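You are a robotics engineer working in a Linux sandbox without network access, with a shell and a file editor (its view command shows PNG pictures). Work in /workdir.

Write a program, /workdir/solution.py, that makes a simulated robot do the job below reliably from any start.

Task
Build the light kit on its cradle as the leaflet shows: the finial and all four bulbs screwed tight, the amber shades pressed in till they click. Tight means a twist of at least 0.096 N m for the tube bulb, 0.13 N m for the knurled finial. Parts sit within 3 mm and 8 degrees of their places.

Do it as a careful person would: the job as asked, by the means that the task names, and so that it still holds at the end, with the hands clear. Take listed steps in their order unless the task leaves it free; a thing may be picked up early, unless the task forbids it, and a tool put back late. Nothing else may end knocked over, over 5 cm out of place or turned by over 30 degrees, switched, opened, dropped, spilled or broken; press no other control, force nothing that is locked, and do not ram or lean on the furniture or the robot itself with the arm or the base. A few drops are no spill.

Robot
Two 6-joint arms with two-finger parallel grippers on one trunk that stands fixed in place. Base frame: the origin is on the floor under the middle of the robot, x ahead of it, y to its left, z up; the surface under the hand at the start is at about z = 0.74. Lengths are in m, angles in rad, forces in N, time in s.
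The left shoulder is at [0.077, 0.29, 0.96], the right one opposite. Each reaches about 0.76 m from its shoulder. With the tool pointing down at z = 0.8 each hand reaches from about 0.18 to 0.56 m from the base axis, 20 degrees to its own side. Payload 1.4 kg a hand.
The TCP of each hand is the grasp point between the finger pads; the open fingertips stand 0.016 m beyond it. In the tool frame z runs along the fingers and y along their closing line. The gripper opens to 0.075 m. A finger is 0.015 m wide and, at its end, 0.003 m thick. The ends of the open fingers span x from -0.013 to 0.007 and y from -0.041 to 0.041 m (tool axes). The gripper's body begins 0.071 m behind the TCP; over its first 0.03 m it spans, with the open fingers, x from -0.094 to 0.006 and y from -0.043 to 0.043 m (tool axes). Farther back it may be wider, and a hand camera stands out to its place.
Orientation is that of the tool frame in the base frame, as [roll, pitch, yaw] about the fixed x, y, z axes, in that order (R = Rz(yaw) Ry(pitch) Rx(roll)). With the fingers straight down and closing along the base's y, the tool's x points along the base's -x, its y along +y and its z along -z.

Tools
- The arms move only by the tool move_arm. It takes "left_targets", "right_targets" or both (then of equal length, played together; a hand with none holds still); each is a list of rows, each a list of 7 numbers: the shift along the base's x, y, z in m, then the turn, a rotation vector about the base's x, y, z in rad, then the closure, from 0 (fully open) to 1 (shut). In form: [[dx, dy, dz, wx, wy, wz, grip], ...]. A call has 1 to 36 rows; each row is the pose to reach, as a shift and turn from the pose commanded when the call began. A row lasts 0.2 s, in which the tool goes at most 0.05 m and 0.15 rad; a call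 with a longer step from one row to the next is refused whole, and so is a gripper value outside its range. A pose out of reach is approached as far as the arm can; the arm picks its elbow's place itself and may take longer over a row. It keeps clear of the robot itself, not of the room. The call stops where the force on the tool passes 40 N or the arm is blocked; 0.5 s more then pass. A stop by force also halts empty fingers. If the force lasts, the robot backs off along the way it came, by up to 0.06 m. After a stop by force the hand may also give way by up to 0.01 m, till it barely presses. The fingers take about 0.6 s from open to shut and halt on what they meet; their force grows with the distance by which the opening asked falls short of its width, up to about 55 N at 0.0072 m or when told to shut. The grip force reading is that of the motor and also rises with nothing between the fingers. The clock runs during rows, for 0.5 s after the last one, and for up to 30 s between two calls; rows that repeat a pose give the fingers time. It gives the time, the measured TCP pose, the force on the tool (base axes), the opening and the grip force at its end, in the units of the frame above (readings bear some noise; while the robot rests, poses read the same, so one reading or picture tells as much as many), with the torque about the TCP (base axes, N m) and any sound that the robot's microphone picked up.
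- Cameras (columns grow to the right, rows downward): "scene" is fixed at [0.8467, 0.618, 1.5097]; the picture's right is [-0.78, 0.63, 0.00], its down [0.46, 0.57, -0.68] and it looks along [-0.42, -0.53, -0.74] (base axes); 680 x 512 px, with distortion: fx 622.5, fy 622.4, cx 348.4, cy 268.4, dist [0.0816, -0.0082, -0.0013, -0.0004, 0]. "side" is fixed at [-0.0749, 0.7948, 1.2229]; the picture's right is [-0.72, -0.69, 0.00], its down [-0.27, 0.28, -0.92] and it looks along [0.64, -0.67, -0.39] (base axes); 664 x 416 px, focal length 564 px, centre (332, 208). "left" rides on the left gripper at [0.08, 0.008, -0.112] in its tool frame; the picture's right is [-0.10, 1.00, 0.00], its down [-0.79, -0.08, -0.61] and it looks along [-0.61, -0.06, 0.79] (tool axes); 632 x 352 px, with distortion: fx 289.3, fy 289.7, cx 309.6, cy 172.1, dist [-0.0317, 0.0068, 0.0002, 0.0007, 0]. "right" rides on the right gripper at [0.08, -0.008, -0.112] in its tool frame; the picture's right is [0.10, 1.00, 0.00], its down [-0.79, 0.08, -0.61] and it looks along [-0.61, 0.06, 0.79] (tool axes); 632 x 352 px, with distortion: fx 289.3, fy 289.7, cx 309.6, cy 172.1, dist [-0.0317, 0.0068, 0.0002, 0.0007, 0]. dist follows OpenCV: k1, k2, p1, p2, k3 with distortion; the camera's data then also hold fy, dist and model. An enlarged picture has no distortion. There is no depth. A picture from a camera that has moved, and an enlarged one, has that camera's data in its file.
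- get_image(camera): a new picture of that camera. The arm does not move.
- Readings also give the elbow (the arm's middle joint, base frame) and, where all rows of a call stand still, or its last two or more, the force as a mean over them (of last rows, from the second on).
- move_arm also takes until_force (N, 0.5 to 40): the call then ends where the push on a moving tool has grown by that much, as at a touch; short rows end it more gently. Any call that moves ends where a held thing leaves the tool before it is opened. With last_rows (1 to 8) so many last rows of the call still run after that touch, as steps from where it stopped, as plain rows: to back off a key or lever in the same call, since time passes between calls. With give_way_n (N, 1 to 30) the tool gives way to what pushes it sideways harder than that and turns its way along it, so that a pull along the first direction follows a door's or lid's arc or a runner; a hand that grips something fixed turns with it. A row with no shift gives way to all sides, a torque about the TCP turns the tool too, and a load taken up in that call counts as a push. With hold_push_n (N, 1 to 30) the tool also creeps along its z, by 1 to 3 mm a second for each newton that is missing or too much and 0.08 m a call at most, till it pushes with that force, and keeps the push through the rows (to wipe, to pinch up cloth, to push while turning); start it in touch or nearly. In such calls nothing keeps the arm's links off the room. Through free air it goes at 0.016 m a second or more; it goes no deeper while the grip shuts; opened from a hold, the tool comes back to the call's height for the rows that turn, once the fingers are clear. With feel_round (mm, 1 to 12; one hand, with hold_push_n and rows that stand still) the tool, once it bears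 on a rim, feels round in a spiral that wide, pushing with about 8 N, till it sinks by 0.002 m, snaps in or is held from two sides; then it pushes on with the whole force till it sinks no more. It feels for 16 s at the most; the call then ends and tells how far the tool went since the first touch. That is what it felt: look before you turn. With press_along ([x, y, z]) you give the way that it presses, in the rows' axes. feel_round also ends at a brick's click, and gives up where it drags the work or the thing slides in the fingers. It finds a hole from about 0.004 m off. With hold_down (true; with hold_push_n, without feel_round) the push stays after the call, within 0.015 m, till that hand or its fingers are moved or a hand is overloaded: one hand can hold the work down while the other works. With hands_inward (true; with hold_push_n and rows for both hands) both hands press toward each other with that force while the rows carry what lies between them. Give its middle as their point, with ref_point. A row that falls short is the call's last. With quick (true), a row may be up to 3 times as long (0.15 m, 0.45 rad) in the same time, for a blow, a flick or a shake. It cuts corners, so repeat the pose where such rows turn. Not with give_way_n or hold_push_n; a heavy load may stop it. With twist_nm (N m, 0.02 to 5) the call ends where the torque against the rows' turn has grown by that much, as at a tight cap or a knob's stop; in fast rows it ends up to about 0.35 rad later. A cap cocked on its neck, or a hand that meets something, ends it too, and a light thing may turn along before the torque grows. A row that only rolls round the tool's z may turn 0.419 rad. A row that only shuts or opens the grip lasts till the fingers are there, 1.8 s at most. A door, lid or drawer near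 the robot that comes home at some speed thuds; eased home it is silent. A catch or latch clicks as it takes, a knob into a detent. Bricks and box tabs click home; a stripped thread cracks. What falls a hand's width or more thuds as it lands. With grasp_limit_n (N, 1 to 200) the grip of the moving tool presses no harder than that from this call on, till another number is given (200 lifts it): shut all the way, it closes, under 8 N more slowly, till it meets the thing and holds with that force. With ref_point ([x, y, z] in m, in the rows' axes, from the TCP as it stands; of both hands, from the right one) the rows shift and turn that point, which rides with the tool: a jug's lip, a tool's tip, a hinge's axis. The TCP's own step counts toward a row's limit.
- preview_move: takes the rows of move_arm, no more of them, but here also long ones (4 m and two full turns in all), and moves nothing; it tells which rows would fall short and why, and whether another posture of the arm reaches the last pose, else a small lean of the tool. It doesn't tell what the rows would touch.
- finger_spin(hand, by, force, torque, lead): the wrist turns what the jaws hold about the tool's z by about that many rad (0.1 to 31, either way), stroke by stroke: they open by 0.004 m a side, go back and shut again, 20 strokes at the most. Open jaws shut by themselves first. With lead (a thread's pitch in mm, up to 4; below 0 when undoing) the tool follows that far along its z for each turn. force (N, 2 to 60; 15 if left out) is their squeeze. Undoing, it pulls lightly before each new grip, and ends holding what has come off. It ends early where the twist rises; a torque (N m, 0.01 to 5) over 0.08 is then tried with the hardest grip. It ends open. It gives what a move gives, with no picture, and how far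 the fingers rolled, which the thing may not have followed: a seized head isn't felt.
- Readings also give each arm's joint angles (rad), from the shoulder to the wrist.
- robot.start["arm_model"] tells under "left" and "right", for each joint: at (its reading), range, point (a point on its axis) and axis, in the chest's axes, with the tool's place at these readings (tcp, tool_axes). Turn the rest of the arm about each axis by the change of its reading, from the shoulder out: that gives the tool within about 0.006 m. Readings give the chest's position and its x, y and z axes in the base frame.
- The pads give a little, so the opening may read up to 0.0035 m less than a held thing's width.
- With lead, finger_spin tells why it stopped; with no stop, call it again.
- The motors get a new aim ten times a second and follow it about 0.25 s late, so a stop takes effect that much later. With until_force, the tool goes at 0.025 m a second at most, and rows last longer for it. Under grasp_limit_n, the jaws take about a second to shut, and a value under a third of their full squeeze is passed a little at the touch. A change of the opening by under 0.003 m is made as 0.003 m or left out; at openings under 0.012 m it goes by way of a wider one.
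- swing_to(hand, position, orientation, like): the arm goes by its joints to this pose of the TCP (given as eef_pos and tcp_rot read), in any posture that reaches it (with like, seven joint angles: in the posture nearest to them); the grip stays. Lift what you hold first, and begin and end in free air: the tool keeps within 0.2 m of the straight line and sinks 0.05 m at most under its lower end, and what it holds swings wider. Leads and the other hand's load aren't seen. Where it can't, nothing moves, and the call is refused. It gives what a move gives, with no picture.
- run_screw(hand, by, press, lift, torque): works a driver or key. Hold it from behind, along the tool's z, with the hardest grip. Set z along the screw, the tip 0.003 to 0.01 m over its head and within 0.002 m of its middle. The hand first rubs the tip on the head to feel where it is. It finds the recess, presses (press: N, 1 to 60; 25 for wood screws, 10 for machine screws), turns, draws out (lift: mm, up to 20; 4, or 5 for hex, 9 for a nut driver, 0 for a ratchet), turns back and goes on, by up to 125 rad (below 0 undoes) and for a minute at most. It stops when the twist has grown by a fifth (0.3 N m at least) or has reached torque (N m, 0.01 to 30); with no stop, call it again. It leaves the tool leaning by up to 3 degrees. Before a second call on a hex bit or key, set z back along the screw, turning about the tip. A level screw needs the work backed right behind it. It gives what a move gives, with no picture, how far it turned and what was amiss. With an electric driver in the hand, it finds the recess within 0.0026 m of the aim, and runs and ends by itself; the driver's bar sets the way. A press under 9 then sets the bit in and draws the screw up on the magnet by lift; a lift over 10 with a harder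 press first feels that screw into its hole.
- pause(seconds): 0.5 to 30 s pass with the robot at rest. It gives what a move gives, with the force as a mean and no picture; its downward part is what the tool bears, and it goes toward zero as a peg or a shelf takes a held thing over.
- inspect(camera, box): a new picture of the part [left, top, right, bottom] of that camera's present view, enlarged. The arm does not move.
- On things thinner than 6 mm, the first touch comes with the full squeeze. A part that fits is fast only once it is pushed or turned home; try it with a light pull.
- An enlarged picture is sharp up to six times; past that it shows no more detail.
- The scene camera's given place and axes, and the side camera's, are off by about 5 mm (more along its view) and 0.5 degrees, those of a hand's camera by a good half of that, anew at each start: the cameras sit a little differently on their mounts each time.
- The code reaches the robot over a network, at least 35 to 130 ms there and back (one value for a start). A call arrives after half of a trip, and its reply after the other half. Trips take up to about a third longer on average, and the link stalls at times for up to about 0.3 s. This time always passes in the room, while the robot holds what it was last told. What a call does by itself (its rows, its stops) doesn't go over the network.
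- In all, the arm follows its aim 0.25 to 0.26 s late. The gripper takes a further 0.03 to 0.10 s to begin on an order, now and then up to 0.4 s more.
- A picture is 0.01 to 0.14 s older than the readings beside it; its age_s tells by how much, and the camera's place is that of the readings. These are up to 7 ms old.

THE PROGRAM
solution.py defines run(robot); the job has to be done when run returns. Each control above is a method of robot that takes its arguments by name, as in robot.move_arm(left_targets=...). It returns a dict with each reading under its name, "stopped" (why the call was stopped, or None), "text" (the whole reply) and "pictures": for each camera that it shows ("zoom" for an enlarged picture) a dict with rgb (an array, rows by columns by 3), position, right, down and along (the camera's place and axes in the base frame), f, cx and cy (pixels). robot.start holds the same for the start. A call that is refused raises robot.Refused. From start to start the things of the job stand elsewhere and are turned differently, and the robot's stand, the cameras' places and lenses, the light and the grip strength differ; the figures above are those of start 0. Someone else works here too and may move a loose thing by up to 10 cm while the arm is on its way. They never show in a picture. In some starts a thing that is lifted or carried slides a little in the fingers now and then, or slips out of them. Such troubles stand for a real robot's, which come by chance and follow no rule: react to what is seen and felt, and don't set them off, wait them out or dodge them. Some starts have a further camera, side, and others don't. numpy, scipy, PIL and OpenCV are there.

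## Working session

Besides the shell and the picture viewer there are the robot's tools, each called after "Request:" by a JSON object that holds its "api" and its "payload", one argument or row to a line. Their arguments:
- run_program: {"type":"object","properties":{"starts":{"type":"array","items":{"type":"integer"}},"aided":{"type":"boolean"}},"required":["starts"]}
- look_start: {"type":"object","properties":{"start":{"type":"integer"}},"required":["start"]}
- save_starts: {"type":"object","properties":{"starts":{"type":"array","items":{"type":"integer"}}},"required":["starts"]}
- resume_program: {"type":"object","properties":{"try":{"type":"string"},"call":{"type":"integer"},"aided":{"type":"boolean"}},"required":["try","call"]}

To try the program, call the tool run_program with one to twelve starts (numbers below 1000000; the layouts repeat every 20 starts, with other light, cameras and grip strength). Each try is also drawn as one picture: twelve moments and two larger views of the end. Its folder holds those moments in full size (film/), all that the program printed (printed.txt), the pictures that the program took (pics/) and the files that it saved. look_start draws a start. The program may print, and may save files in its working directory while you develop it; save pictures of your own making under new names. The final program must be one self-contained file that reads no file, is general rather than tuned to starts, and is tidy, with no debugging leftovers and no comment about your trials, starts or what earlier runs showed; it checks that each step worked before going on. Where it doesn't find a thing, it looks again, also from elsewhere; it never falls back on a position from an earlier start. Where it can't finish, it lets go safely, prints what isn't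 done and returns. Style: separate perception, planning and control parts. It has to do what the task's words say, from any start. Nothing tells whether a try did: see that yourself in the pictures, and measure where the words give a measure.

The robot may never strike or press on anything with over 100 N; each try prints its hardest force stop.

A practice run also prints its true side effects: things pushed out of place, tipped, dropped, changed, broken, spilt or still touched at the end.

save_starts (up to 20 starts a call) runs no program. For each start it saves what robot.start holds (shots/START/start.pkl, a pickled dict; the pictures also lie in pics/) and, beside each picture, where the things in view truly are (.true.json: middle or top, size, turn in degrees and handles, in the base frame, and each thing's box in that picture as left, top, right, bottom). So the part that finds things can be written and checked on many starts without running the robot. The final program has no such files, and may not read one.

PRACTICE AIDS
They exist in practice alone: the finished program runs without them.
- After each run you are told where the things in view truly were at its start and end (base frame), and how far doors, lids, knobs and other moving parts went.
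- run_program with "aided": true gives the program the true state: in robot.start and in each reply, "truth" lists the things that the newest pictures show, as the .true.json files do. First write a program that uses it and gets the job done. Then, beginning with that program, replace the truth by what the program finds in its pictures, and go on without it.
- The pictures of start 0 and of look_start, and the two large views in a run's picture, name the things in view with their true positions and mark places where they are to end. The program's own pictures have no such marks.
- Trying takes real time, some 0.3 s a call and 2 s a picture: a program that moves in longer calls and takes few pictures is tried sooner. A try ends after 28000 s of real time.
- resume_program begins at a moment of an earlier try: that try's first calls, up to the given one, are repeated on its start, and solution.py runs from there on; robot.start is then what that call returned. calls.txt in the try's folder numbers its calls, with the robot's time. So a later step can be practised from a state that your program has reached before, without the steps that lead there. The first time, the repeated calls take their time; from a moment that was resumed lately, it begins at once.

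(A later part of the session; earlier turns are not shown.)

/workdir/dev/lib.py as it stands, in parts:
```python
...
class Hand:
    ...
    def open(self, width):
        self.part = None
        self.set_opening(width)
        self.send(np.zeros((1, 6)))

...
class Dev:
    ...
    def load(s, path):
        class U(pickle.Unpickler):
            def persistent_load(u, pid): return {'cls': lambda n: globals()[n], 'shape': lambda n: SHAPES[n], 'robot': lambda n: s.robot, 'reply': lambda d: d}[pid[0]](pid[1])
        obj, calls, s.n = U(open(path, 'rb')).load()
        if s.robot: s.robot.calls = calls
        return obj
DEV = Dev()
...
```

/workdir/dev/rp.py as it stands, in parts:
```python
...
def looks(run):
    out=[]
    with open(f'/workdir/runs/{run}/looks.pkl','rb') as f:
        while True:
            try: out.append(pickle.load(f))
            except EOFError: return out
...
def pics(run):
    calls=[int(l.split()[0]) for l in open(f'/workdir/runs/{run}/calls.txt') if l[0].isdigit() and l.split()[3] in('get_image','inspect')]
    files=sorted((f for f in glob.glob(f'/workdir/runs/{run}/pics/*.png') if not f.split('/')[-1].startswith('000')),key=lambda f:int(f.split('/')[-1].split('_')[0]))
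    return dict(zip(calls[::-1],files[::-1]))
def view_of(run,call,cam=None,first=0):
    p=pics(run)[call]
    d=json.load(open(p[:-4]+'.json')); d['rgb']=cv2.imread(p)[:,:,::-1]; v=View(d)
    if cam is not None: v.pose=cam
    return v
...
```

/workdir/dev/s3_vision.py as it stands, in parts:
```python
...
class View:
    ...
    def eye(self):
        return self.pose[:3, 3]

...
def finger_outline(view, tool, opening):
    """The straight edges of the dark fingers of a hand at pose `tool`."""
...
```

View /workdir/tmp/a.png

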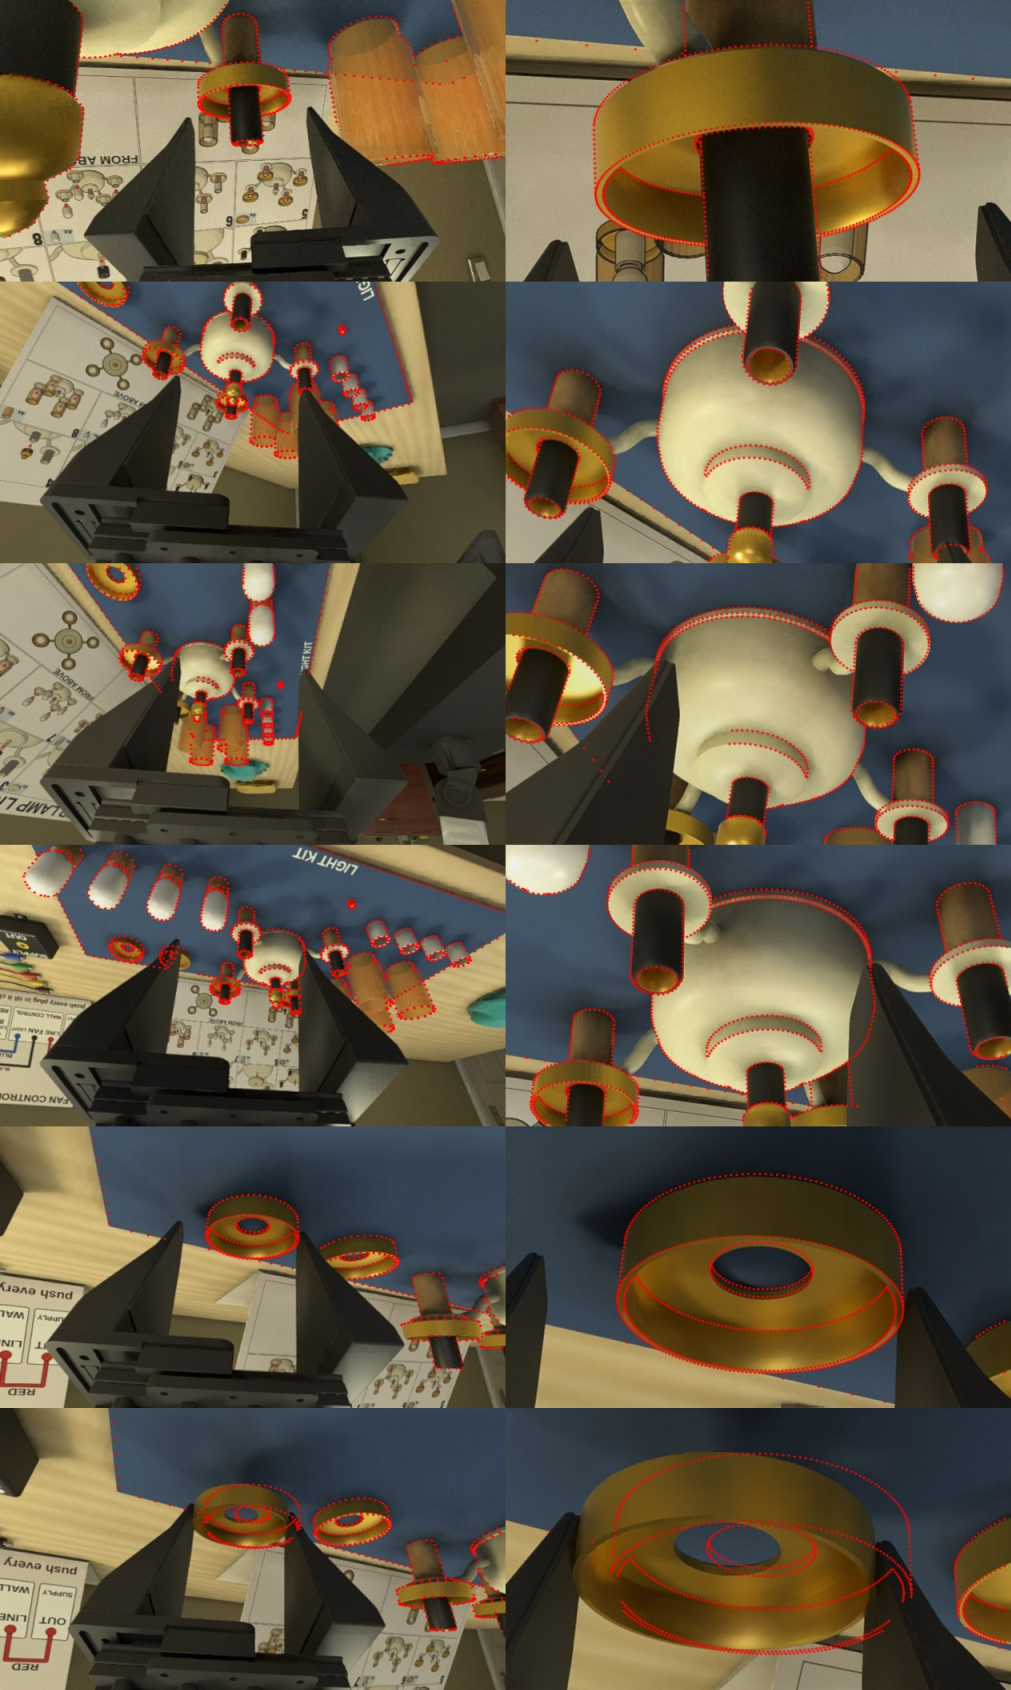

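```bash
cd /workdir; sed -n 1,260p dev/s3_vision.py
```

```text
# ============================================================================
# Perception: pictures and outlines
# ============================================================================


class View:
    """One picture with its lens; `pose` is that of the camera (x right, y down, z along)."""

    def __init__(self, picture):
        self.rgb = np.asarray(picture["rgb"], np.float32)
        self.smooth = cv2.GaussianBlur(self.rgb, (0, 0), 0.8)
        self.size = np.array(self.rgb.shape[1::-1])
        self.f = np.array([picture["f"], picture.get("fy") or picture["f"]])
        self.centre = np.array([picture["cx"], picture["cy"]]) - 0.5
        dist = picture.get("dist")
        self.dist = np.zeros(5) if dist is None else np.asarray(dist, float)
        axes = np.array([picture["right"], picture["down"], picture["along"]], float).T
        self.pose = pose(nearest_rotation(axes), picture["position"])

    @property
    def eye(self):
        return self.pose[:3, 3]

    def local(self, points):
        return (points - self.eye) @ self.pose[:3, :3]

    def project(self, points):
        """Pixels of points; what lies behind or far beside the camera falls far outside."""
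        p = self.local(np.asarray(points))
        x, y = (np.clip(p[..., k] / np.maximum(p[..., 2], 1e-6), -2, 2) for k in (0, 1))
        k1, k2, p1, p2, k3 = self.dist
        r2 = x * x + y * y
        scale = 1 + r2 * (k1 + r2 * (k2 + r2 * k3))
        return np.stack([x * scale + 2 * p1 * x * y + p2 * (r2 + 2 * x * x),
                         y * scale + 2 * p2 * x * y + p1 * (r2 + 2 * y * y)], -1) * self.f + self.centre

    def rays(self, pixels):
        flat = ((np.asarray(pixels, float) - self.centre) / self.f).reshape(-1, 1, 2)
        if self.dist.any():
            flat = cv2.undistortPoints(flat, np.eye(3), self.dist)
        return unit(np.c_[flat[:, 0], np.ones(len(flat))]) @ self.pose[:3, :3].T

    def inside(self, pixels, margin=3):
        return ((pixels > margin) & (pixels < self.size - 1 - margin)).all(-1)

    def colours(self, pixels):
        """Interpolated colours at an array of pixels (rows x columns x 2)."""
        return cv2.remap(self.smooth, pixels.astype(np.float32), None, cv2.INTER_LINEAR,
                         borderMode=cv2.BORDER_REPLICATE)

    def pull(self, points, normals):
        """How many pixels each point goes along its picture normal per metre along the base's axes."""
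        base = self.project(points)
        return np.stack([((self.project(points + 1e-5 * axis) - base) * normals).sum(1) / 1e-5
                         for axis in np.eye(3)], 1)


class Solid:
    """A shape at a pose."""

    def __init__(self, kind, at):
        self.kind, self.shape, self.pose = kind, SHAPES[kind], at

    @property
    def foot(self):
        return self.pose[:3, 3]

    @property
    def axis(self):
        return self.pose[:3, 2]

    @property
    def middle(self):
        return self.foot + self.axis * self.shape.height / 2

    @property
    def upright(self):
        return self.axis[2] > 0.99

    @property
    def plumb(self):
        """Whether it is upright or upside down."""
        return abs(self.axis[2]) > 0.99

    @property
    def bound(self):
        return np.hypot(self.shape.radius, self.shape.height / 2)

    @property
    def points(self):
        """Points on the rings of its profile."""
        around = np.arange(16) * np.pi / 8
        return carry(self.pose, np.vstack([np.c_[r * np.cos(around), r * np.sin(around), z + 0 * around]
                                           for r, z in zip(self.shape.r, self.shape.z)]))

    def contour(self, view, spacing):
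        """Outline points and tangents, about `spacing` pixels apart."""
        step = spacing * norm(self.middle - view.eye) / view.f[0]
        points, tangents = self.shape.contour(carry(inv(self.pose), view.eye), step)
        return carry(self.pose, points), tangents @ self.pose[:3, :3].T

    def trace(self, eye, rays):
        """Where rays enter the solid: their indices, distances (per band) and the colours met first."""
        to_middle = self.middle - eye
        near = np.flatnonzero(to_middle @ to_middle - np.maximum(rays @ to_middle, 0) ** 2 < self.bound ** 2)
        start, ways = carry(inv(self.pose), eye), rays[near] @ self.pose[:3, :3]
        t = self.shape.crossings(start, ways)
        hit = np.isfinite(t).any(1)
        near, ways, t = near[hit], ways[hit], t[hit]
        band = t.argmin(1)
        outward = unit((start + ways * t.min(1)[:, None]) * (1, 1, 0))
        normal = self.shape.normal[band]
        facing_up = normal[:, 0] * (outward @ self.pose[2, :3]) + normal[:, 1] * self.pose[2, 2]
        return near, t, self.shape.paint[band] * (0.62 + 0.38 * facing_up)[:, None]


class Board:
    """The blue board that carries the cradle; its pose is that of the kit."""
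    kind = "board"

    def __init__(self, at):
        self.pose = at

    def contour(self, view, spacing):
        points, tangents = [], []
        for a, b in zip(BOARD, np.roll(BOARD, -1, axis=0)):
            share = np.linspace(0.02, 0.98, int(norm(b - a) / 0.012))[:, None]
            points.append(np.c_[a + share * (b - a), 0 * share])
            tangents.append(np.tile(np.r_[unit(b - a), 0], (len(share), 1)))
        return carry(self.pose, np.vstack(points)), np.vstack(tangents) @ self.pose[:3, :3].T

    def covers(self, points, margin=0.0):
        local = carry(inv(self.pose), points)[..., :2]
        return ((local > BOARD.min(0) - margin) & (local < BOARD.max(0) + margin)).all(-1)

    def level(self, spots):
        """The height of what lies under some spots."""
        return np.where(self.covers(spots), 0, TABLE)


def ground_points(eye, rays, board):
    """Where rays meet the level of the board."""
    return eye + rays * (board.pose[2, 3] - eye[2]) / np.minimum(rays[:, 2:], -1e-6)


def paint_rays(eye, rays, solids, board):
    """Distance to the first opaque solid, the colour to expect, and how sure that is, from -2 to 2."""
    ground = ground_points(eye, rays, board)
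    colour = np.where(board.covers(ground)[:, None], COLOURS["board"], COLOURS["table"])
    sure = np.select([board.covers(ground), board.covers(ground, 0.02)], [2, 1], -2)
    depth = np.full(len(rays), np.inf)
    for solid in sorted(solids, key=lambda s: s.shape.clear):
        index, t, paint = solid.trace(eye, rays)
        if solid.shape.clear:
            kept = 0.5 ** (t < depth[index, None]).sum(1)[:, None]
            colour[index] = colour[index] * kept + (paint + COLOURS["amber"]) / 2 * (1 - kept)
            sure[index] = np.minimum(sure[index], 1)
        else:
            front = t.min(1, initial=np.inf) < depth[index]
            index = index[front]
            depth[index], colour[index] = t[front].min(1, initial=np.inf), paint[front]
            sure[index] = not solid.shape.shiny
    return depth, colour, sure


def hand_cover(tool, opening, margin=1.5 * MM):
    """A function that tells which points a hand at pose `tool` hides from a view."""
    blocks = [PALM_BLOCK] + [on_finger(b, side, opening) for b in FINGER_BLOCKS for side in (-1, 1)]
    faces = [ConvexHull(block).equations for block in blocks]

    def hidden(view, points):
        eye, points = carry(inv(tool), view.eye), carry(inv(tool), points)
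        covered = np.zeros(len(points), bool)
        for face in faces:
            outside, rate = face[:, :3] @ eye + face[:, 3] - margin, (points - eye) @ face[:, :3].T
            t = -outside / np.where(rate == 0, 1e-12, rate)
            covered |= np.where(rate < 0, t, 0).max(1) < np.where(rate >= 0, t, 1).min(1).clip(max=1)
        return covered

    return hidden


@dataclass
class Outline:
    """Visible edge points of some bodies in one view."""
    owner: np.ndarray       # index of the body
    points: np.ndarray
    pixels: np.ndarray
    normals: np.ndarray     # in the picture
    before: np.ndarray      # expected colour on the side from which the normal comes
    step: np.ndarray        # expected change of colour along the normal
    known: np.ndarray       # whether that change can be foreseen

    def __getitem__(self, keep):
        return Outline(*(value[keep] for value in vars(self).values()))

    def __len__(self):
        return len(self.owner)


def predict_outline(view, bodies, solids, board, hidden=None, spacing=6.0, margin=3):
    """The edges of `bodies` that neither `solids` nor the function `hidden` cover up."""
    owner, points, tangents = [np.zeros(0, int)], [np.zeros((0, 3))], [np.zeros((0, 3))]
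    for index, body in enumerate(bodies):
        if isinstance(body, Solid):
            reach = 1.5 * body.bound * view.f[0] / max(view.local(body.middle)[2], 0.01)
            if not view.inside(view.project(body.middle), margin - reach):
                continue
        p, t = body.contour(view, spacing)
        owner.append(np.full(len(p), index))
        points.append(p)
        tangents.append(t)
    owner, points, tangents = np.concatenate(owner), np.vstack(points), np.vstack(tangents)
    pixels = view.project(points)
    along = (view.project(points + 1e-4 * tangents) - pixels) * norm(points - view.eye)[:, None] / (1e-4 * view.f[0])
    keep = view.inside(pixels, margin) & (norm(along) > 0.15)
    if hidden is not None:
        keep[keep] = ~hidden(view, points[keep])
    owner, points, pixels, normals = owner[keep], points[keep], pixels[keep], unit(along[keep])[:, ::-1] * (1, -1)
    if not len(owner):
        return Outline(owner, points, pixels, normals, points, points, owner > 0)
    rays = view.rays(np.vstack([pixels, pixels - 1.5 * normals, pixels + 1.5 * normals]))
    depth, colour, sure = (x.reshape(3, len(owner), *x.shape[1:]) for x in paint_rays(view.eye, rays, solids, board))
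    outline = Outline(owner, points, pixels, normals, colour[1], colour[2] - colour[1], sure[1] + sure[2] >= 2)
    return outline[(depth[0] > norm(points - view.eye) - 2 * MM) & (norm(outline.step) > 35)]


def finger_outline(view, tool, opening):
    """The straight edges of the dark fingers of a hand at pose `tool`."""
    points, tangents, within = [], [], []
    for side, (index, count) in itertools.product((-1, 1), enumerate((12, 14, 16 * (opening > 0.04), 3))):
        a, b, inner = carry(tool, on_finger(FINGER_EDGES[index], side, opening))
        points += list(np.linspace(a, b, count))
        tangents += [unit(b - a)] * count
        within += [inner] * count
    points, count = np.array(points), len(points)
    pixels = view.project(points)
    normals = unit(view.project(points + 1e-4 * np.array(tangents)) - pixels)[:, ::-1] * (1, -1)
    normals *= np.sign(((pixels - view.project(within)) * normals).sum(1))[:, None]
    outline = Outline(np.zeros(count, int), points, pixels, normals, *np.ones((2, count, 3)), np.ones(count, bool))
    return outline[view.inside(pixels)]


def edge_strength(view, outline, reach):
    """How like the expected edge the picture is at whole-pixel offsets -reach..reach along the normals."""
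    offsets = np.arange(-reach - 1, reach + 2)
    line = outline.pixels[:, None] + offsets[:, None] * outline.normals[:, None]
    side = 1.5 * (outline.normals[:, ::-1] * (-1, 1))[:, None]
    colours = (view.colours(line - side) + view.colours(line) + view.colours(line + side)) / 3
    change = (colours[:, 2:] - colours[:, :-2]) / 2
    signed = (change * unit(outline.step)[:, None]).sum(2)
    return np.where(outline.known[:, None], signed - 0.5 * np.sqrt(np.maximum(norm(change) ** 2 - signed ** 2, 0)),
                    0.7 * norm(change))


def find_edges(view, outline, reach):
    """Offset along the normal to the best edge within each point's reach, and a weight from 0 (none) to 1."""
    widest = int(np.ceil(reach.max()))
    strength = edge_strength(view, outline, widest + 1)
```

```bash
cd /workdir && cat dev/rp.py | head -40; grep -h ' mount ' runs/036_*/log.txt; sed -n '316,334p' runs/036_start99/calls.txt | tr '\n' ';'; ls runs/036_start99/pics | grep right | head; cat runs/036_start99/pics/$(ls runs/036_start99/pics | grep 'right.json' | sed -n 3p)
```

```text
"""offline replay of looks"""
from lib import *
import glob
def looks(run):
    out=[]
    with open(f'/workdir/runs/{run}/looks.pkl','rb') as f:
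        while True:
            try: out.append(pickle.load(f))
            except EOFError: return out
@functools.cache
def pics(run):
    calls=[int(l.split()[0]) for l in open(f'/workdir/runs/{run}/calls.txt') if l[0].isdigit() and l.split()[3] in('get_image','inspect')]
    files=sorted((f for f in glob.glob(f'/workdir/runs/{run}/pics/*.png') if not f.split('/')[-1].startswith('000')),key=lambda f:int(f.split('/')[-1].split('_')[0]))
    return dict(zip(calls[::-1],files[::-1]))
def view_of(run,call,cam=None,first=0):
    p=pics(run)[call]
    d=json.load(open(p[:-4]+'.json')); d['rgb']=cv2.imread(p)[:,:,::-1]; v=View(d)
    if cam is not None: v.pose=cam
    return v
def world(L):
    solids=[Solid(k,T) for k,T,_,_ in L['things']]; covers=[hand_cover(*h) for h in L['hands']]
    return solids,Board(L['board']),lambda v,p:np.any([c(v,p) for c in covers],0)
class Replay:
    """a robot that hands out recorded pictures; set .calls to the call before the next picture"""
    def __init__(s,run,job):
        s.run=run; s.scene=job.scene; s.calls=0; s.time=0; job.scene.robot=s; DEV.robot=s; DEV.images=False
    def pic(s,call):
        p=pics(s.run)[call]; d=json.load(open(p[:-4]+'.json')); d['rgb']=cv2.imread(p)[:,:,::-1]; return d
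    def goto(s,arm,call,opening):
        tool=View(s.pic(call)).pose@inv(arm.given_mount); arm.opening=opening
        arm.joints.read(arm.linkage.inverse(tool[None])[0][0],tool); s.calls=call-1
    def get_image(s,**k): s.calls+=1; return dict(pictures=dict(a=s.pic(s.calls)))
    inspect=get_image
[24 25s] mount [-0.87 -2.32  0.88 -2.11  1.55  4.51]
[354 543s] mount [-2.1   0.48  3.26 -5.96  0.68  1.36]
[23 21s] mount [ 4.14 -1.67 -1.59  1.82 -0.8  -1.63]
[362 546s] mount [-2.15 -2.18  0.79  1.32 -3.02  0.57]
[23 19s] mount [ 2.4   0.41  1.29  2.7  -1.58 -2.31]
[345 475s] mount [ 2.96  0.76 -4.58 -5.18  0.64 -0.55]
[24 22s] mount [-1.03 -0.62  3.09  7.37 -1.84 -1.67]
[341 515s] mount [-2.99 -0.82  3.1   0.21 -1.09 -1.07]
[24 24s] mount [ 0.22 -0.13 -0.66 -2.64  0.85  0.68]
[321 472s] mount [ 1.69  0.48 -0.25 -3.82 -1.74  1.86]
[24 25s] mount [-2.31  2.74  0.5  -0.27 -1.21 -0.44]
[318 480s] mount [-0.42 -0.39  1.47 -3.21  0.57  1.25]
[24 24s] mount [ 2.68 -0.04 -1.62  4.52 -0.98 -0.92]
[350 498s] mount [ 1.04 -1.53  1.18  1.98 -0.39  0.98]
[24 25s] mount [-0.14  0.18  2.03 -0.63 -2.18 -0.67]
[360 528s] mount [-2.01 -0.41  0.03  4.16 -0.12 -1.89]
[24 24s] mount [ 3.29  1.97 -2.61 -2.41 -7.35 -3.5 ]
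[351 490s] mount [-1.34  0.04  0.89 -1.56  1.35  1.97]
[24 25s] mount [-2.11  0.79  2.51 -3.77 -3.93  1.28]
[24 24s] mount [-4.43 -0.6   5.37  1.93  3.54  1.64]
[307 467s] mount [ 4.29 -0.33 -2.43  3.89  1.19 -0.71]
[24 25s] mount [-1.72 -0.69  6.37 -1.07  3.31 -0.61]
[334 476s] mount [ 0.18 -2.61  2.28 -3.65  2.93  1.61]
316 459.6 s move_arm;317 464.0 s move_arm;318 464.1 s get_image;319 464.2 s inspect;320 466.4 s move_arm;321 466.5 s get_image;322 466.5 s inspect;323 467.5 s move_arm;324 467.6 s get_image;325 467.6 s inspect;326 468.9 s move_arm;327 469.0 s get_image;328 469.0 s inspect;329 471.2 s move_arm;330 471.2 s get_image;331 471.4 s inspect;332 475.6 s move_arm;333 475.7 s get_image;334 475.8 s inspect;000_right.json
000_right.png
359_right.json
359_right.png
362_right.json
362_right.png
365_right.json
365_right.png
368_right.json
368_right.png
{"position": [0.3253, -0.0385, 1.028], "right": [-0.7744, 0.6312, -0.0429], "down": [0.2548, 0.3732, 0.892], "along": [0.5791, 0.6799, -0.4499], "f": 289.3, "cx": 309.6, "cy": 172.1, "fy": 289.7, "dist": [-0.0317, 0.0068, 0.0002, 0.0007, 0], "model": "radial", "age_s": 0.042}
```

```bash
cd /workdir && sed -n 260,335p dev/s3_vision.py; cd dev; cat > t83.py <<'E'
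from rp import *
def finger_calls(run):
    """(arm, [calls of the wide picture]) for each calibration"""
    out=[]
    ends=[int(l[1:].split()[0]) for l in open(f'/workdir/runs/{run}/log.txt') if '] mount [' in l]
    used={c for L in looks(run) for c in L['calls']}
    for e in ends:
        cs=[c for c in pics(run) if e-18<c<e and c not in used]; cs.sort()
        cs=cs[-6:]
        out.append((pics(run)[cs[0]].split('_')[-1][:-4],cs))
    return out
if __name__=='__main__':
    run=sys.argv[1]; name,cs=finger_calls(run)[int(sys.argv[2])]; print(name,cs)
    DEV.robot=None
    job=DEV.load(sorted(glob.glob(f'/workdir/runs/{run}/ck*.pkl'))[-1]); arm=job.scene.arms[name]
    rows=[]
    for k,w in enumerate((.022,.045,.075)):
        ims=[]
        for c in cs[2*k:2*k+2]:
            v=view_of(run,c); im=v.rgb.astype(np.uint8).copy()
            for M,col in ((arm.given_mount,(0,255,0)),(arm.camera.local,(255,0,0))):
                v.pose=M
                for p in finger_outline(v,np.eye(4),w).pixels: cv2.circle(im,tuple(np.round(p*16).astype(int).tolist()),20,col,-1,cv2.LINE_AA,4)
            ims.append(cv2.resize(im,(632,352)))
        rows.append(np.hstack(ims))
    cv2.imwrite('../tmp/a.png',np.vstack(rows)[:,:,::-1])
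E
python3 t83.py 036_start99 1
```

```text
    strength = edge_strength(view, outline, widest + 1)
    before, here, after = strength[:, :-2], strength[:, 1:-1], strength[:, 2:]
    offsets = np.arange(-widest, widest + 1)
    share = np.abs(offsets) / np.ceil(reach)[:, None]
    merit = ((here >= before) & (here > after) & (share <= 1)) * np.sqrt(np.maximum(here, 0)) * np.exp(-share ** 2)
    best = np.arange(len(outline)), merit.argmax(1)
    a, b, c = before[best], here[best], after[best]
    offset = offsets[best[1]] + np.clip(0.5 * (a - c) / np.minimum(a - 2 * b + c, -1e-6), -0.5, 0.5)
    return offset, np.clip((b - 2.5) / 6, 0, 1) * (merit[best] > 0)


def best_shift(view, outline, doubt):
    """The shift in the picture that lays the outline best on edges; `doubt` is the shift's covariance in pixels.

    A shift far beyond that doubt is taken only where it is much better.
    """
    gx, gy = (cv2.Sobel(view.smooth, cv2.CV_32F, *d, scale=1 / 8) for d in ((1, 0), (0, 1)))
    reach = 2 * int(np.clip(1.5 * np.sqrt(doubt.diagonal().max()), 30, 80))
    stride = reach // 30
    pad = ((reach, reach), (reach, reach), (0, 0))
    gx, gy = (np.pad(cv2.blur(g, (stride + 1, stride + 1)) * (stride + 1) ** 0.5, pad) for g in (gx, gy))
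    total = 0
    for k in np.linspace(0, len(outline) - 1, min(len(outline), 400)).astype(int):
        u, v = np.round(outline.pixels[k]).astype(int)
        window = np.s_[v:v + 2 * reach + 1:stride, u:u + 2 * reach + 1:stride]
        change = gx[window] * outline.normals[k, 0] + gy[window] * outline.normals[k, 1]
        total = total + np.clip(change @ unit(outline.step[k]) if outline.known[k] else 0.5 * norm(change), -4, 8)
    shifts = np.stack(np.meshgrid(*[np.arange(-reach, reach + 1, stride)] * 2), -1).reshape(-1, 2)
    unlikely = ((shifts @ np.linalg.inv(doubt + np.eye(2) * stride ** 2)) * shifts).sum(1)
    return shifts[np.argmax(total.ravel() * np.maximum(np.exp(-unlikely / 30), 0.6))]


def pixel_rays(view):
    """The rays of every second pixel, and a function that spreads a value for each of them over the picture."""
    pixels = np.stack(np.meshgrid(*(np.arange(0, size, 2) for size in view.size)), -1)
    return view.rays(pixels.reshape(-1, 2)), lambda values: cv2.resize(
        np.float32(values).reshape(pixels.shape[:2]), view.size.tolist())


def open_parts(view, solids, hidden):
    """A picture that is 1 where neither the solids nor the function `hidden` fill the view, else 0."""
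    rays, picture = pixel_rays(view)
    filled = hidden(view, view.eye + 0.25 * rays)
    for solid in solids:
        filled[solid.trace(view.eye, rays)[0]] = True
    return cv2.erode(picture(~filled), np.ones((5, 5)))


def strange_parts(view, board, mask):
    """A picture that is 1 where the hue is not that of the board, or of the table beside it, else 0."""
    rays, picture = pixel_rays(view)
    ground = ground_points(view.eye, rays, board)
    on_board, near_board = (picture(board.covers(ground, margin)) > 0.5 for margin in (0, 0.02))
    hue = np.log(view.smooth + 10)
    hue -= hue.mean(2, keepdims=True)
    strange = np.ones(mask.shape, np.float32)
    for zone in (on_board, ~on_board):
        if len(usual := hue[zone & near_board & (mask > 0.5)]):
            strange[zone] = np.clip(norm(hue[zone] - np.median(usual, 0)) / 0.1 - 1, 0, 1)
    return cv2.morphologyEx(strange, cv2.MORPH_OPEN, np.ones((5, 5)))


class Patch:
    """The pixels of a view that show neither the ground nor a known thing."""

    def __init__(self, view, board, mask):
        pixels = np.argwhere(mask[::6, ::6] > 0.5)[:, ::-1] * 6
        strange = strange_parts(view, board, mask)[pixels[:, 1], pixels[:, 0]]
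        self.eye, self.rays, self.gain = view.eye, view.rays(pixels), (2 * strange - 1) / (strange.sum() + 50)

    def share(self, solid, motions):
        """How much of it a solid covers after each of a stack of motions, less the ground that it covers."""
        return np.array([self.gain[Solid(solid.kind, at).trace(self.eye, self.rays)[0]].sum()
                         for at in motions @ solid.pose])


right [321, 322, 324, 325, 327, 328]
```

View /workdir/tmp/a.png

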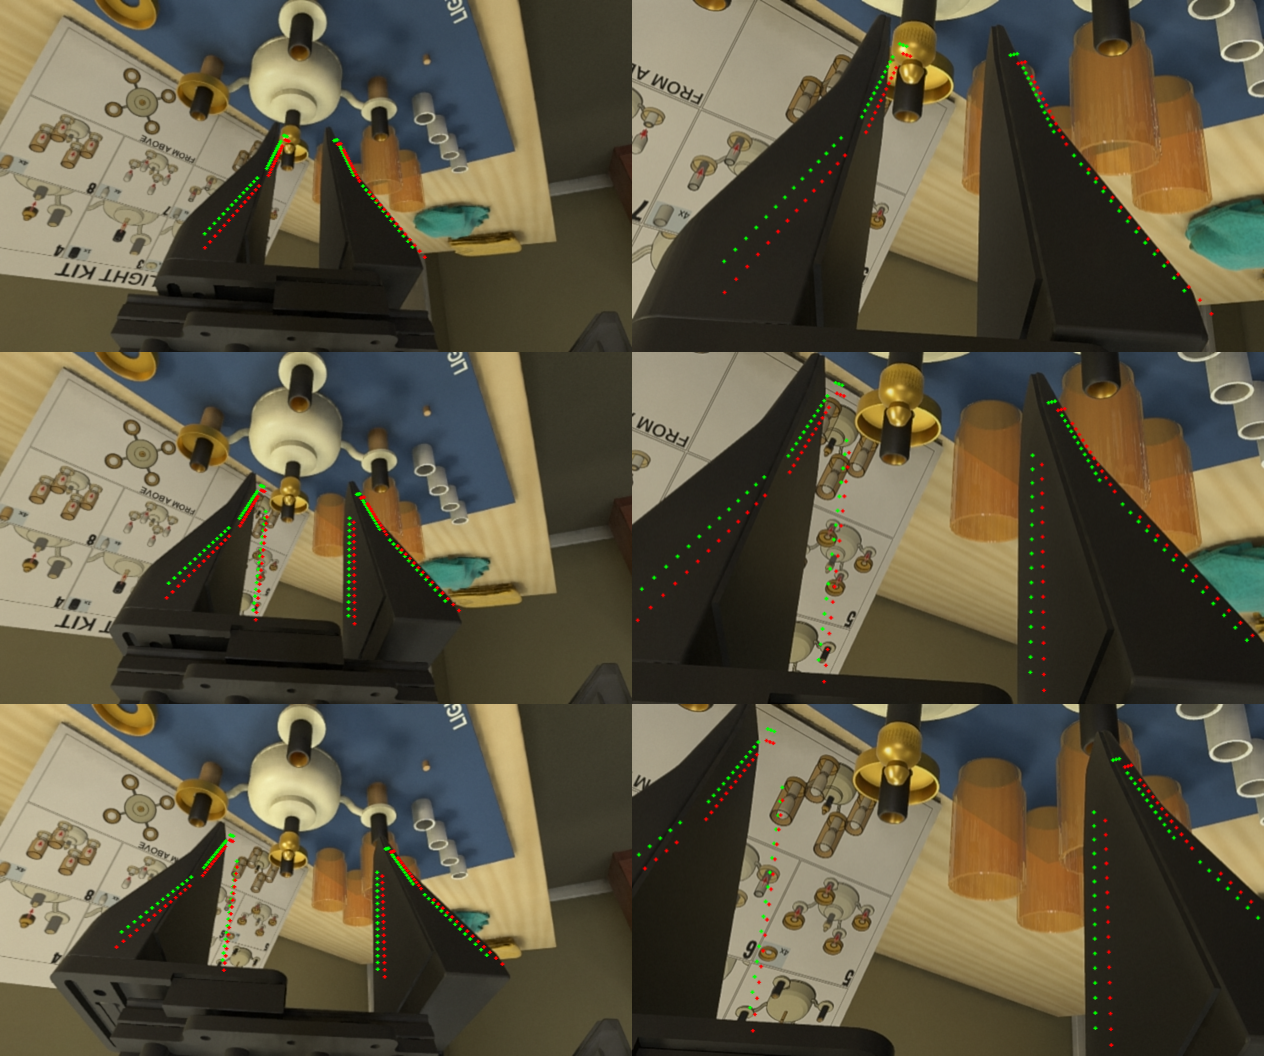

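```bash
cd /workdir && sed -n 335,480p dev/s3_vision.py
```

```text
def climb(guess, level, sigma, sizes, merit):
    """The solid near a guess that a function of (solid, motions, size of the search) rates highest.

    It is sought at random in rounds of some sizes. It rests on a level, or may stay over that if `sigma` lets it rise.
    """
    chance = np.random.default_rng(0)
    for size in sizes:
        twists = size * sigma * np.vstack([np.zeros(6), chance.normal(size=(150, 6))])
        motions = shifted(hinge(guess.middle, twists[:, 3:]), twists[:, :3])
        found = guess.shape.lowest(motions @ guess.pose) - level
        kept = np.maximum(found, 0) * (sigma[2] > 0)
        motions = shifted(motions, np.outer(kept - found, UP))
        guess = Solid(guess.kind, motions[np.argmax(merit(guess, motions, size) - 3 * kept)] @ guess.pose)
    return guess


def sample(picture, pixels):
    return cv2.remap(picture, pixels.astype(np.float32), None, cv2.INTER_NEAREST)


def likeness(view, outline, motions, blur, mask=None):
    """How like the outline the picture is, up to 1, after each of a stack of motions.

    Colours are compared `blur` pixels to either side of it, and only where `mask` is 1.
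    """
    if not len(outline):
        return np.zeros(len(motions))
    pixels = view.project(carry(motions, outline.points))
    before, after = (view.colours(pixels + side * blur * outline.normals) for side in (-1, 1))
    signed, size = ((after - before) * unit(outline.step)).sum(2), norm(after - before)
    tint = np.log((before + after + 40) / (2 * outline.before + outline.step + 40))
    shade = tint.mean(2)
    alike = np.exp(-(shade / 0.7) ** 2 - (norm(tint - shade[..., None]) / 0.45) ** 2)
    agreement = (2 * signed - size) * np.where(2 * signed > size, alike, 1)
    merit = np.where(outline.known, agreement, 0.5 * size) / (size + 20)
    seen = view.inside(pixels) * 1.0
    if mask is not None:
        seen *= sample(mask, pixels)
    return (np.maximum(merit, -0.3) * seen).sum(1) / (0.7 * seen.sum(1) + 0.3 * len(outline) + 10)


def sharpness(view, outline, motions, blur, clear):
    """How many points of the outline lie on edges of any brightness after each of a stack of motions; and of how many.

    Edges count more where the hue changes (toward amber, into a `clear` thing) and where the motions move them.
    """
    if not len(outline):
        return 0, 0
    pixels = view.project(carry(motions, outline.points))
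    across, along = blur * outline.normals, blur * outline.normals[:, ::-1] * (1, -1)
    before, after, left, right = (view.colours(pixels + offset) for offset in (-across, across, -along, along))
    tint, expected = np.log((after + 15) / (before + 15)), np.log1p(outline.step / (outline.before + 15))
    if clear:
        hue = np.maximum(0.7 * (tint[..., 0] - tint[..., 2]) * np.sign(expected[:, 0] - expected[:, 2]), 0)
    else:
        hue = norm(tint - tint.mean(2, keepdims=True)) + 0.04
    size = norm(after - before)
    merit = np.maximum(size - 2 * norm(right - left), 0) / (size + 15) * (0.2 + 0.8 * hue / (hue + 0.08))
    travel = pixels - pixels.mean(0)
    moving = np.abs((travel * outline.normals).sum(2)).sum(0) / (norm(travel).sum(0) + 1e-9)
    crowding = np.maximum(1 - norm(outline.pixels[:, None] - outline.pixels) / 4, 0).sum(1)
    weight = view.inside(pixels) * (0.3 + 0.7 * moving) / crowding
    return (merit * weight).sum(1), weight.sum(1)


def grid(low, high, step):
    """Spots on the ground that fill a rectangle."""
    x, y = (np.arange(a + step / 2, b, step) for a, b in zip(low, high))
    return np.stack(np.meshgrid(x, y, 0.0), -1).reshape(-1, 3)


def shifts_within(reach, step):
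    """A stack of level shifts."""
    return pose(p=grid([-reach - step / 2] * 2, [reach + step / 2] * 2, step))


def rest_poses(kind, fallen):
    """The poses in which a kind of part can be found over the origin; only the upright one unless it has fallen."""
    shape, upright = SHAPES[kind], pose(p=UP * HOLDER_FLOOR * (kind == "bulb"))
    directions = range(96, 270 if shape.ends_alike else 456, 12)
    lying = [shape.resting(0 * UP, np.pi / 2, a * DEG) for a in directions]
    return [upright] + fallen * (lying + [shape.resting(0 * UP, np.pi)] * (kind in ("cap", "cup", "shade")))


def scan(view, mask, strange, kind, rests, region, ground):
    """Poses within a rectangle, and how well the view shows a thing of some kind in each.

    The thing has to stand out in the picture `strange`. The function `ground` tells the height under spots.
    """
    tile, step = 0.06, (2.5 if len(rests) == 1 or SHAPES[kind].radius < 0.015 else 4) * MM
    poses, scores, offsets = [np.eye(4)[None]], [[0]], grid([-tile / 2] * 2, [tile / 2] * 2, step)
    for centre, level, rest in itertools.product(grid(region[0], np.add(region[1], tile / 2), tile), (0, TABLE), rests):
        solid = Solid(kind, shifted(rest, centre + UP * level))
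        shifts = offsets[(ground(centre + offsets) == level) & ((centre + offsets)[:, :2] < region[1]).all(1)]
        if not len(shifts) or not view.inside(view.project(solid.middle), -60):
            continue
        body = view.project(shifts[:, None] + solid.middle + 0.8 * (solid.points[::5] - solid.middle))
        filling = sample(strange * mask, body).sum(1) / (0.7 * sample(mask, body).sum(1) + 0.1 * body.shape[1])
        shifts, filling = shifts[filling > 0.5], np.minimum(filling[filling > 0.5], 1)
        if len(shifts):
            under = Board(pose(p=centre + (0, 10 * (level < 0), 0)))
            outline = predict_outline(view, [solid], [solid], under, spacing=1200 * step, margin=-40)
            outline.known[:] = True
            poses.append(shifted(solid.pose, shifts))
            scores.append(filling * likeness(view, outline, pose(p=shifts), 600 * step, mask))
    return np.vstack(poses), np.concatenate(scores)


class Guesses:
    """The results of scans of one view for some kinds of parts."""

    def __init__(self, scans):
        self.kinds = np.array([kind for kind, (_, scores) in scans.items() for _ in scores[scores > 0.1]], str)
        self.poses = np.vstack([np.zeros((0, 4, 4))] + [poses[scores > 0.1] for poses, scores in scans.values()])
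        self.scores = np.concatenate([[]] + [scores[scores > 0.1] for _, scores in scans.values()])
        self.radii, heights = np.reshape([(SHAPES[kind].radius, SHAPES[kind].height) for kind in self.kinds], (-1, 2)).T
        self.middles = self.poses[:, :3, 3] + self.poses[:, :3, 2] * heights[:, None] / 2
        self.bounds = np.hypot(self.radii, heights / 2)

    def like(self, solid):
        return (self.kinds == solid.kind) & (norm(self.middles - solid.middle) < 1.2 * self.radii) & \
            (self.poses[:, :3, 2] @ solid.axis > 0.8)

    def drop(self, solid):
        self.scores[self.like(solid)] = 0

    def explain(self, view, mask):
        """Weakens the guesses whose middles lie where a mask is 0."""
        columns, rows = np.clip(view.project(self.middles), 0, view.size - 1).astype(int).T
        self.scores *= 0.3 + 0.7 * mask[rows, columns]

    def rivals(self, view, kinds):
        """The best guess of some kinds, followed by other good ones for the same patch of the view."""
        scores, rivals = self.scores * np.isin(self.kinds, kinds), []
        if scores.max(initial=0) > 0.1:
            best, least = scores.argmax(), 0.6 * scores.max()
            apart = norm(np.cross(self.middles - view.eye, unit(self.middles[best] - view.eye)))
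            scores[apart > 0.5 * (self.bounds + self.bounds[best])] = 0
            while len(rivals) < 5 and scores.max() > least:
                rivals.append(Solid(str(self.kinds[scores.argmax()]), self.poses[scores.argmax()]))
                scores[self.like(rivals[-1])] = 0
        return rivals
```

```bash
cd /workdir; ls dev | head -150; wc -l dev/s*.py
```

```text
ba.py
build.py
cases.py
cfg.py
cfg_drop.py
cfg_drop2.py
cfg_flat.py
cfg_lim.py
cfg_stack.py
cfg_x.py
devkit.py
drops.py
dry.py
ed.py
err.py
exp1.py
exp_common.py
fing.py
fing0.py
geo.py
kin.py
lg.sh
lib.py
old
pnp.py
rp.py
s1_base.py
s2_models.py
s3_vision.py
s4_belief.py
s5_plan.py
s6_control.py
s7_job.py
show.py
sv.py
t.py
t2.py
t3.py
t4.py
t40.py
t41.py
t42.py
t43.py
t44.py
t45.py
t46.py
t50.py
t51.py
t52.py
t60.py
t61.py
t62.py
t63.py
t64.py
t70.py
t71.py
t80.py
t81.py
t82.py
t83.py
util.py
   109 dev/s1_base.py
   191 dev/s2_models.py
   477 dev/s3_vision.py
   555 dev/s4_belief.py
   465 dev/s5_plan.py
   182 dev/s6_control.py
   329 dev/s7_job.py
    10 dev/show.py
    12 dev/sv.py
  2330 total
```

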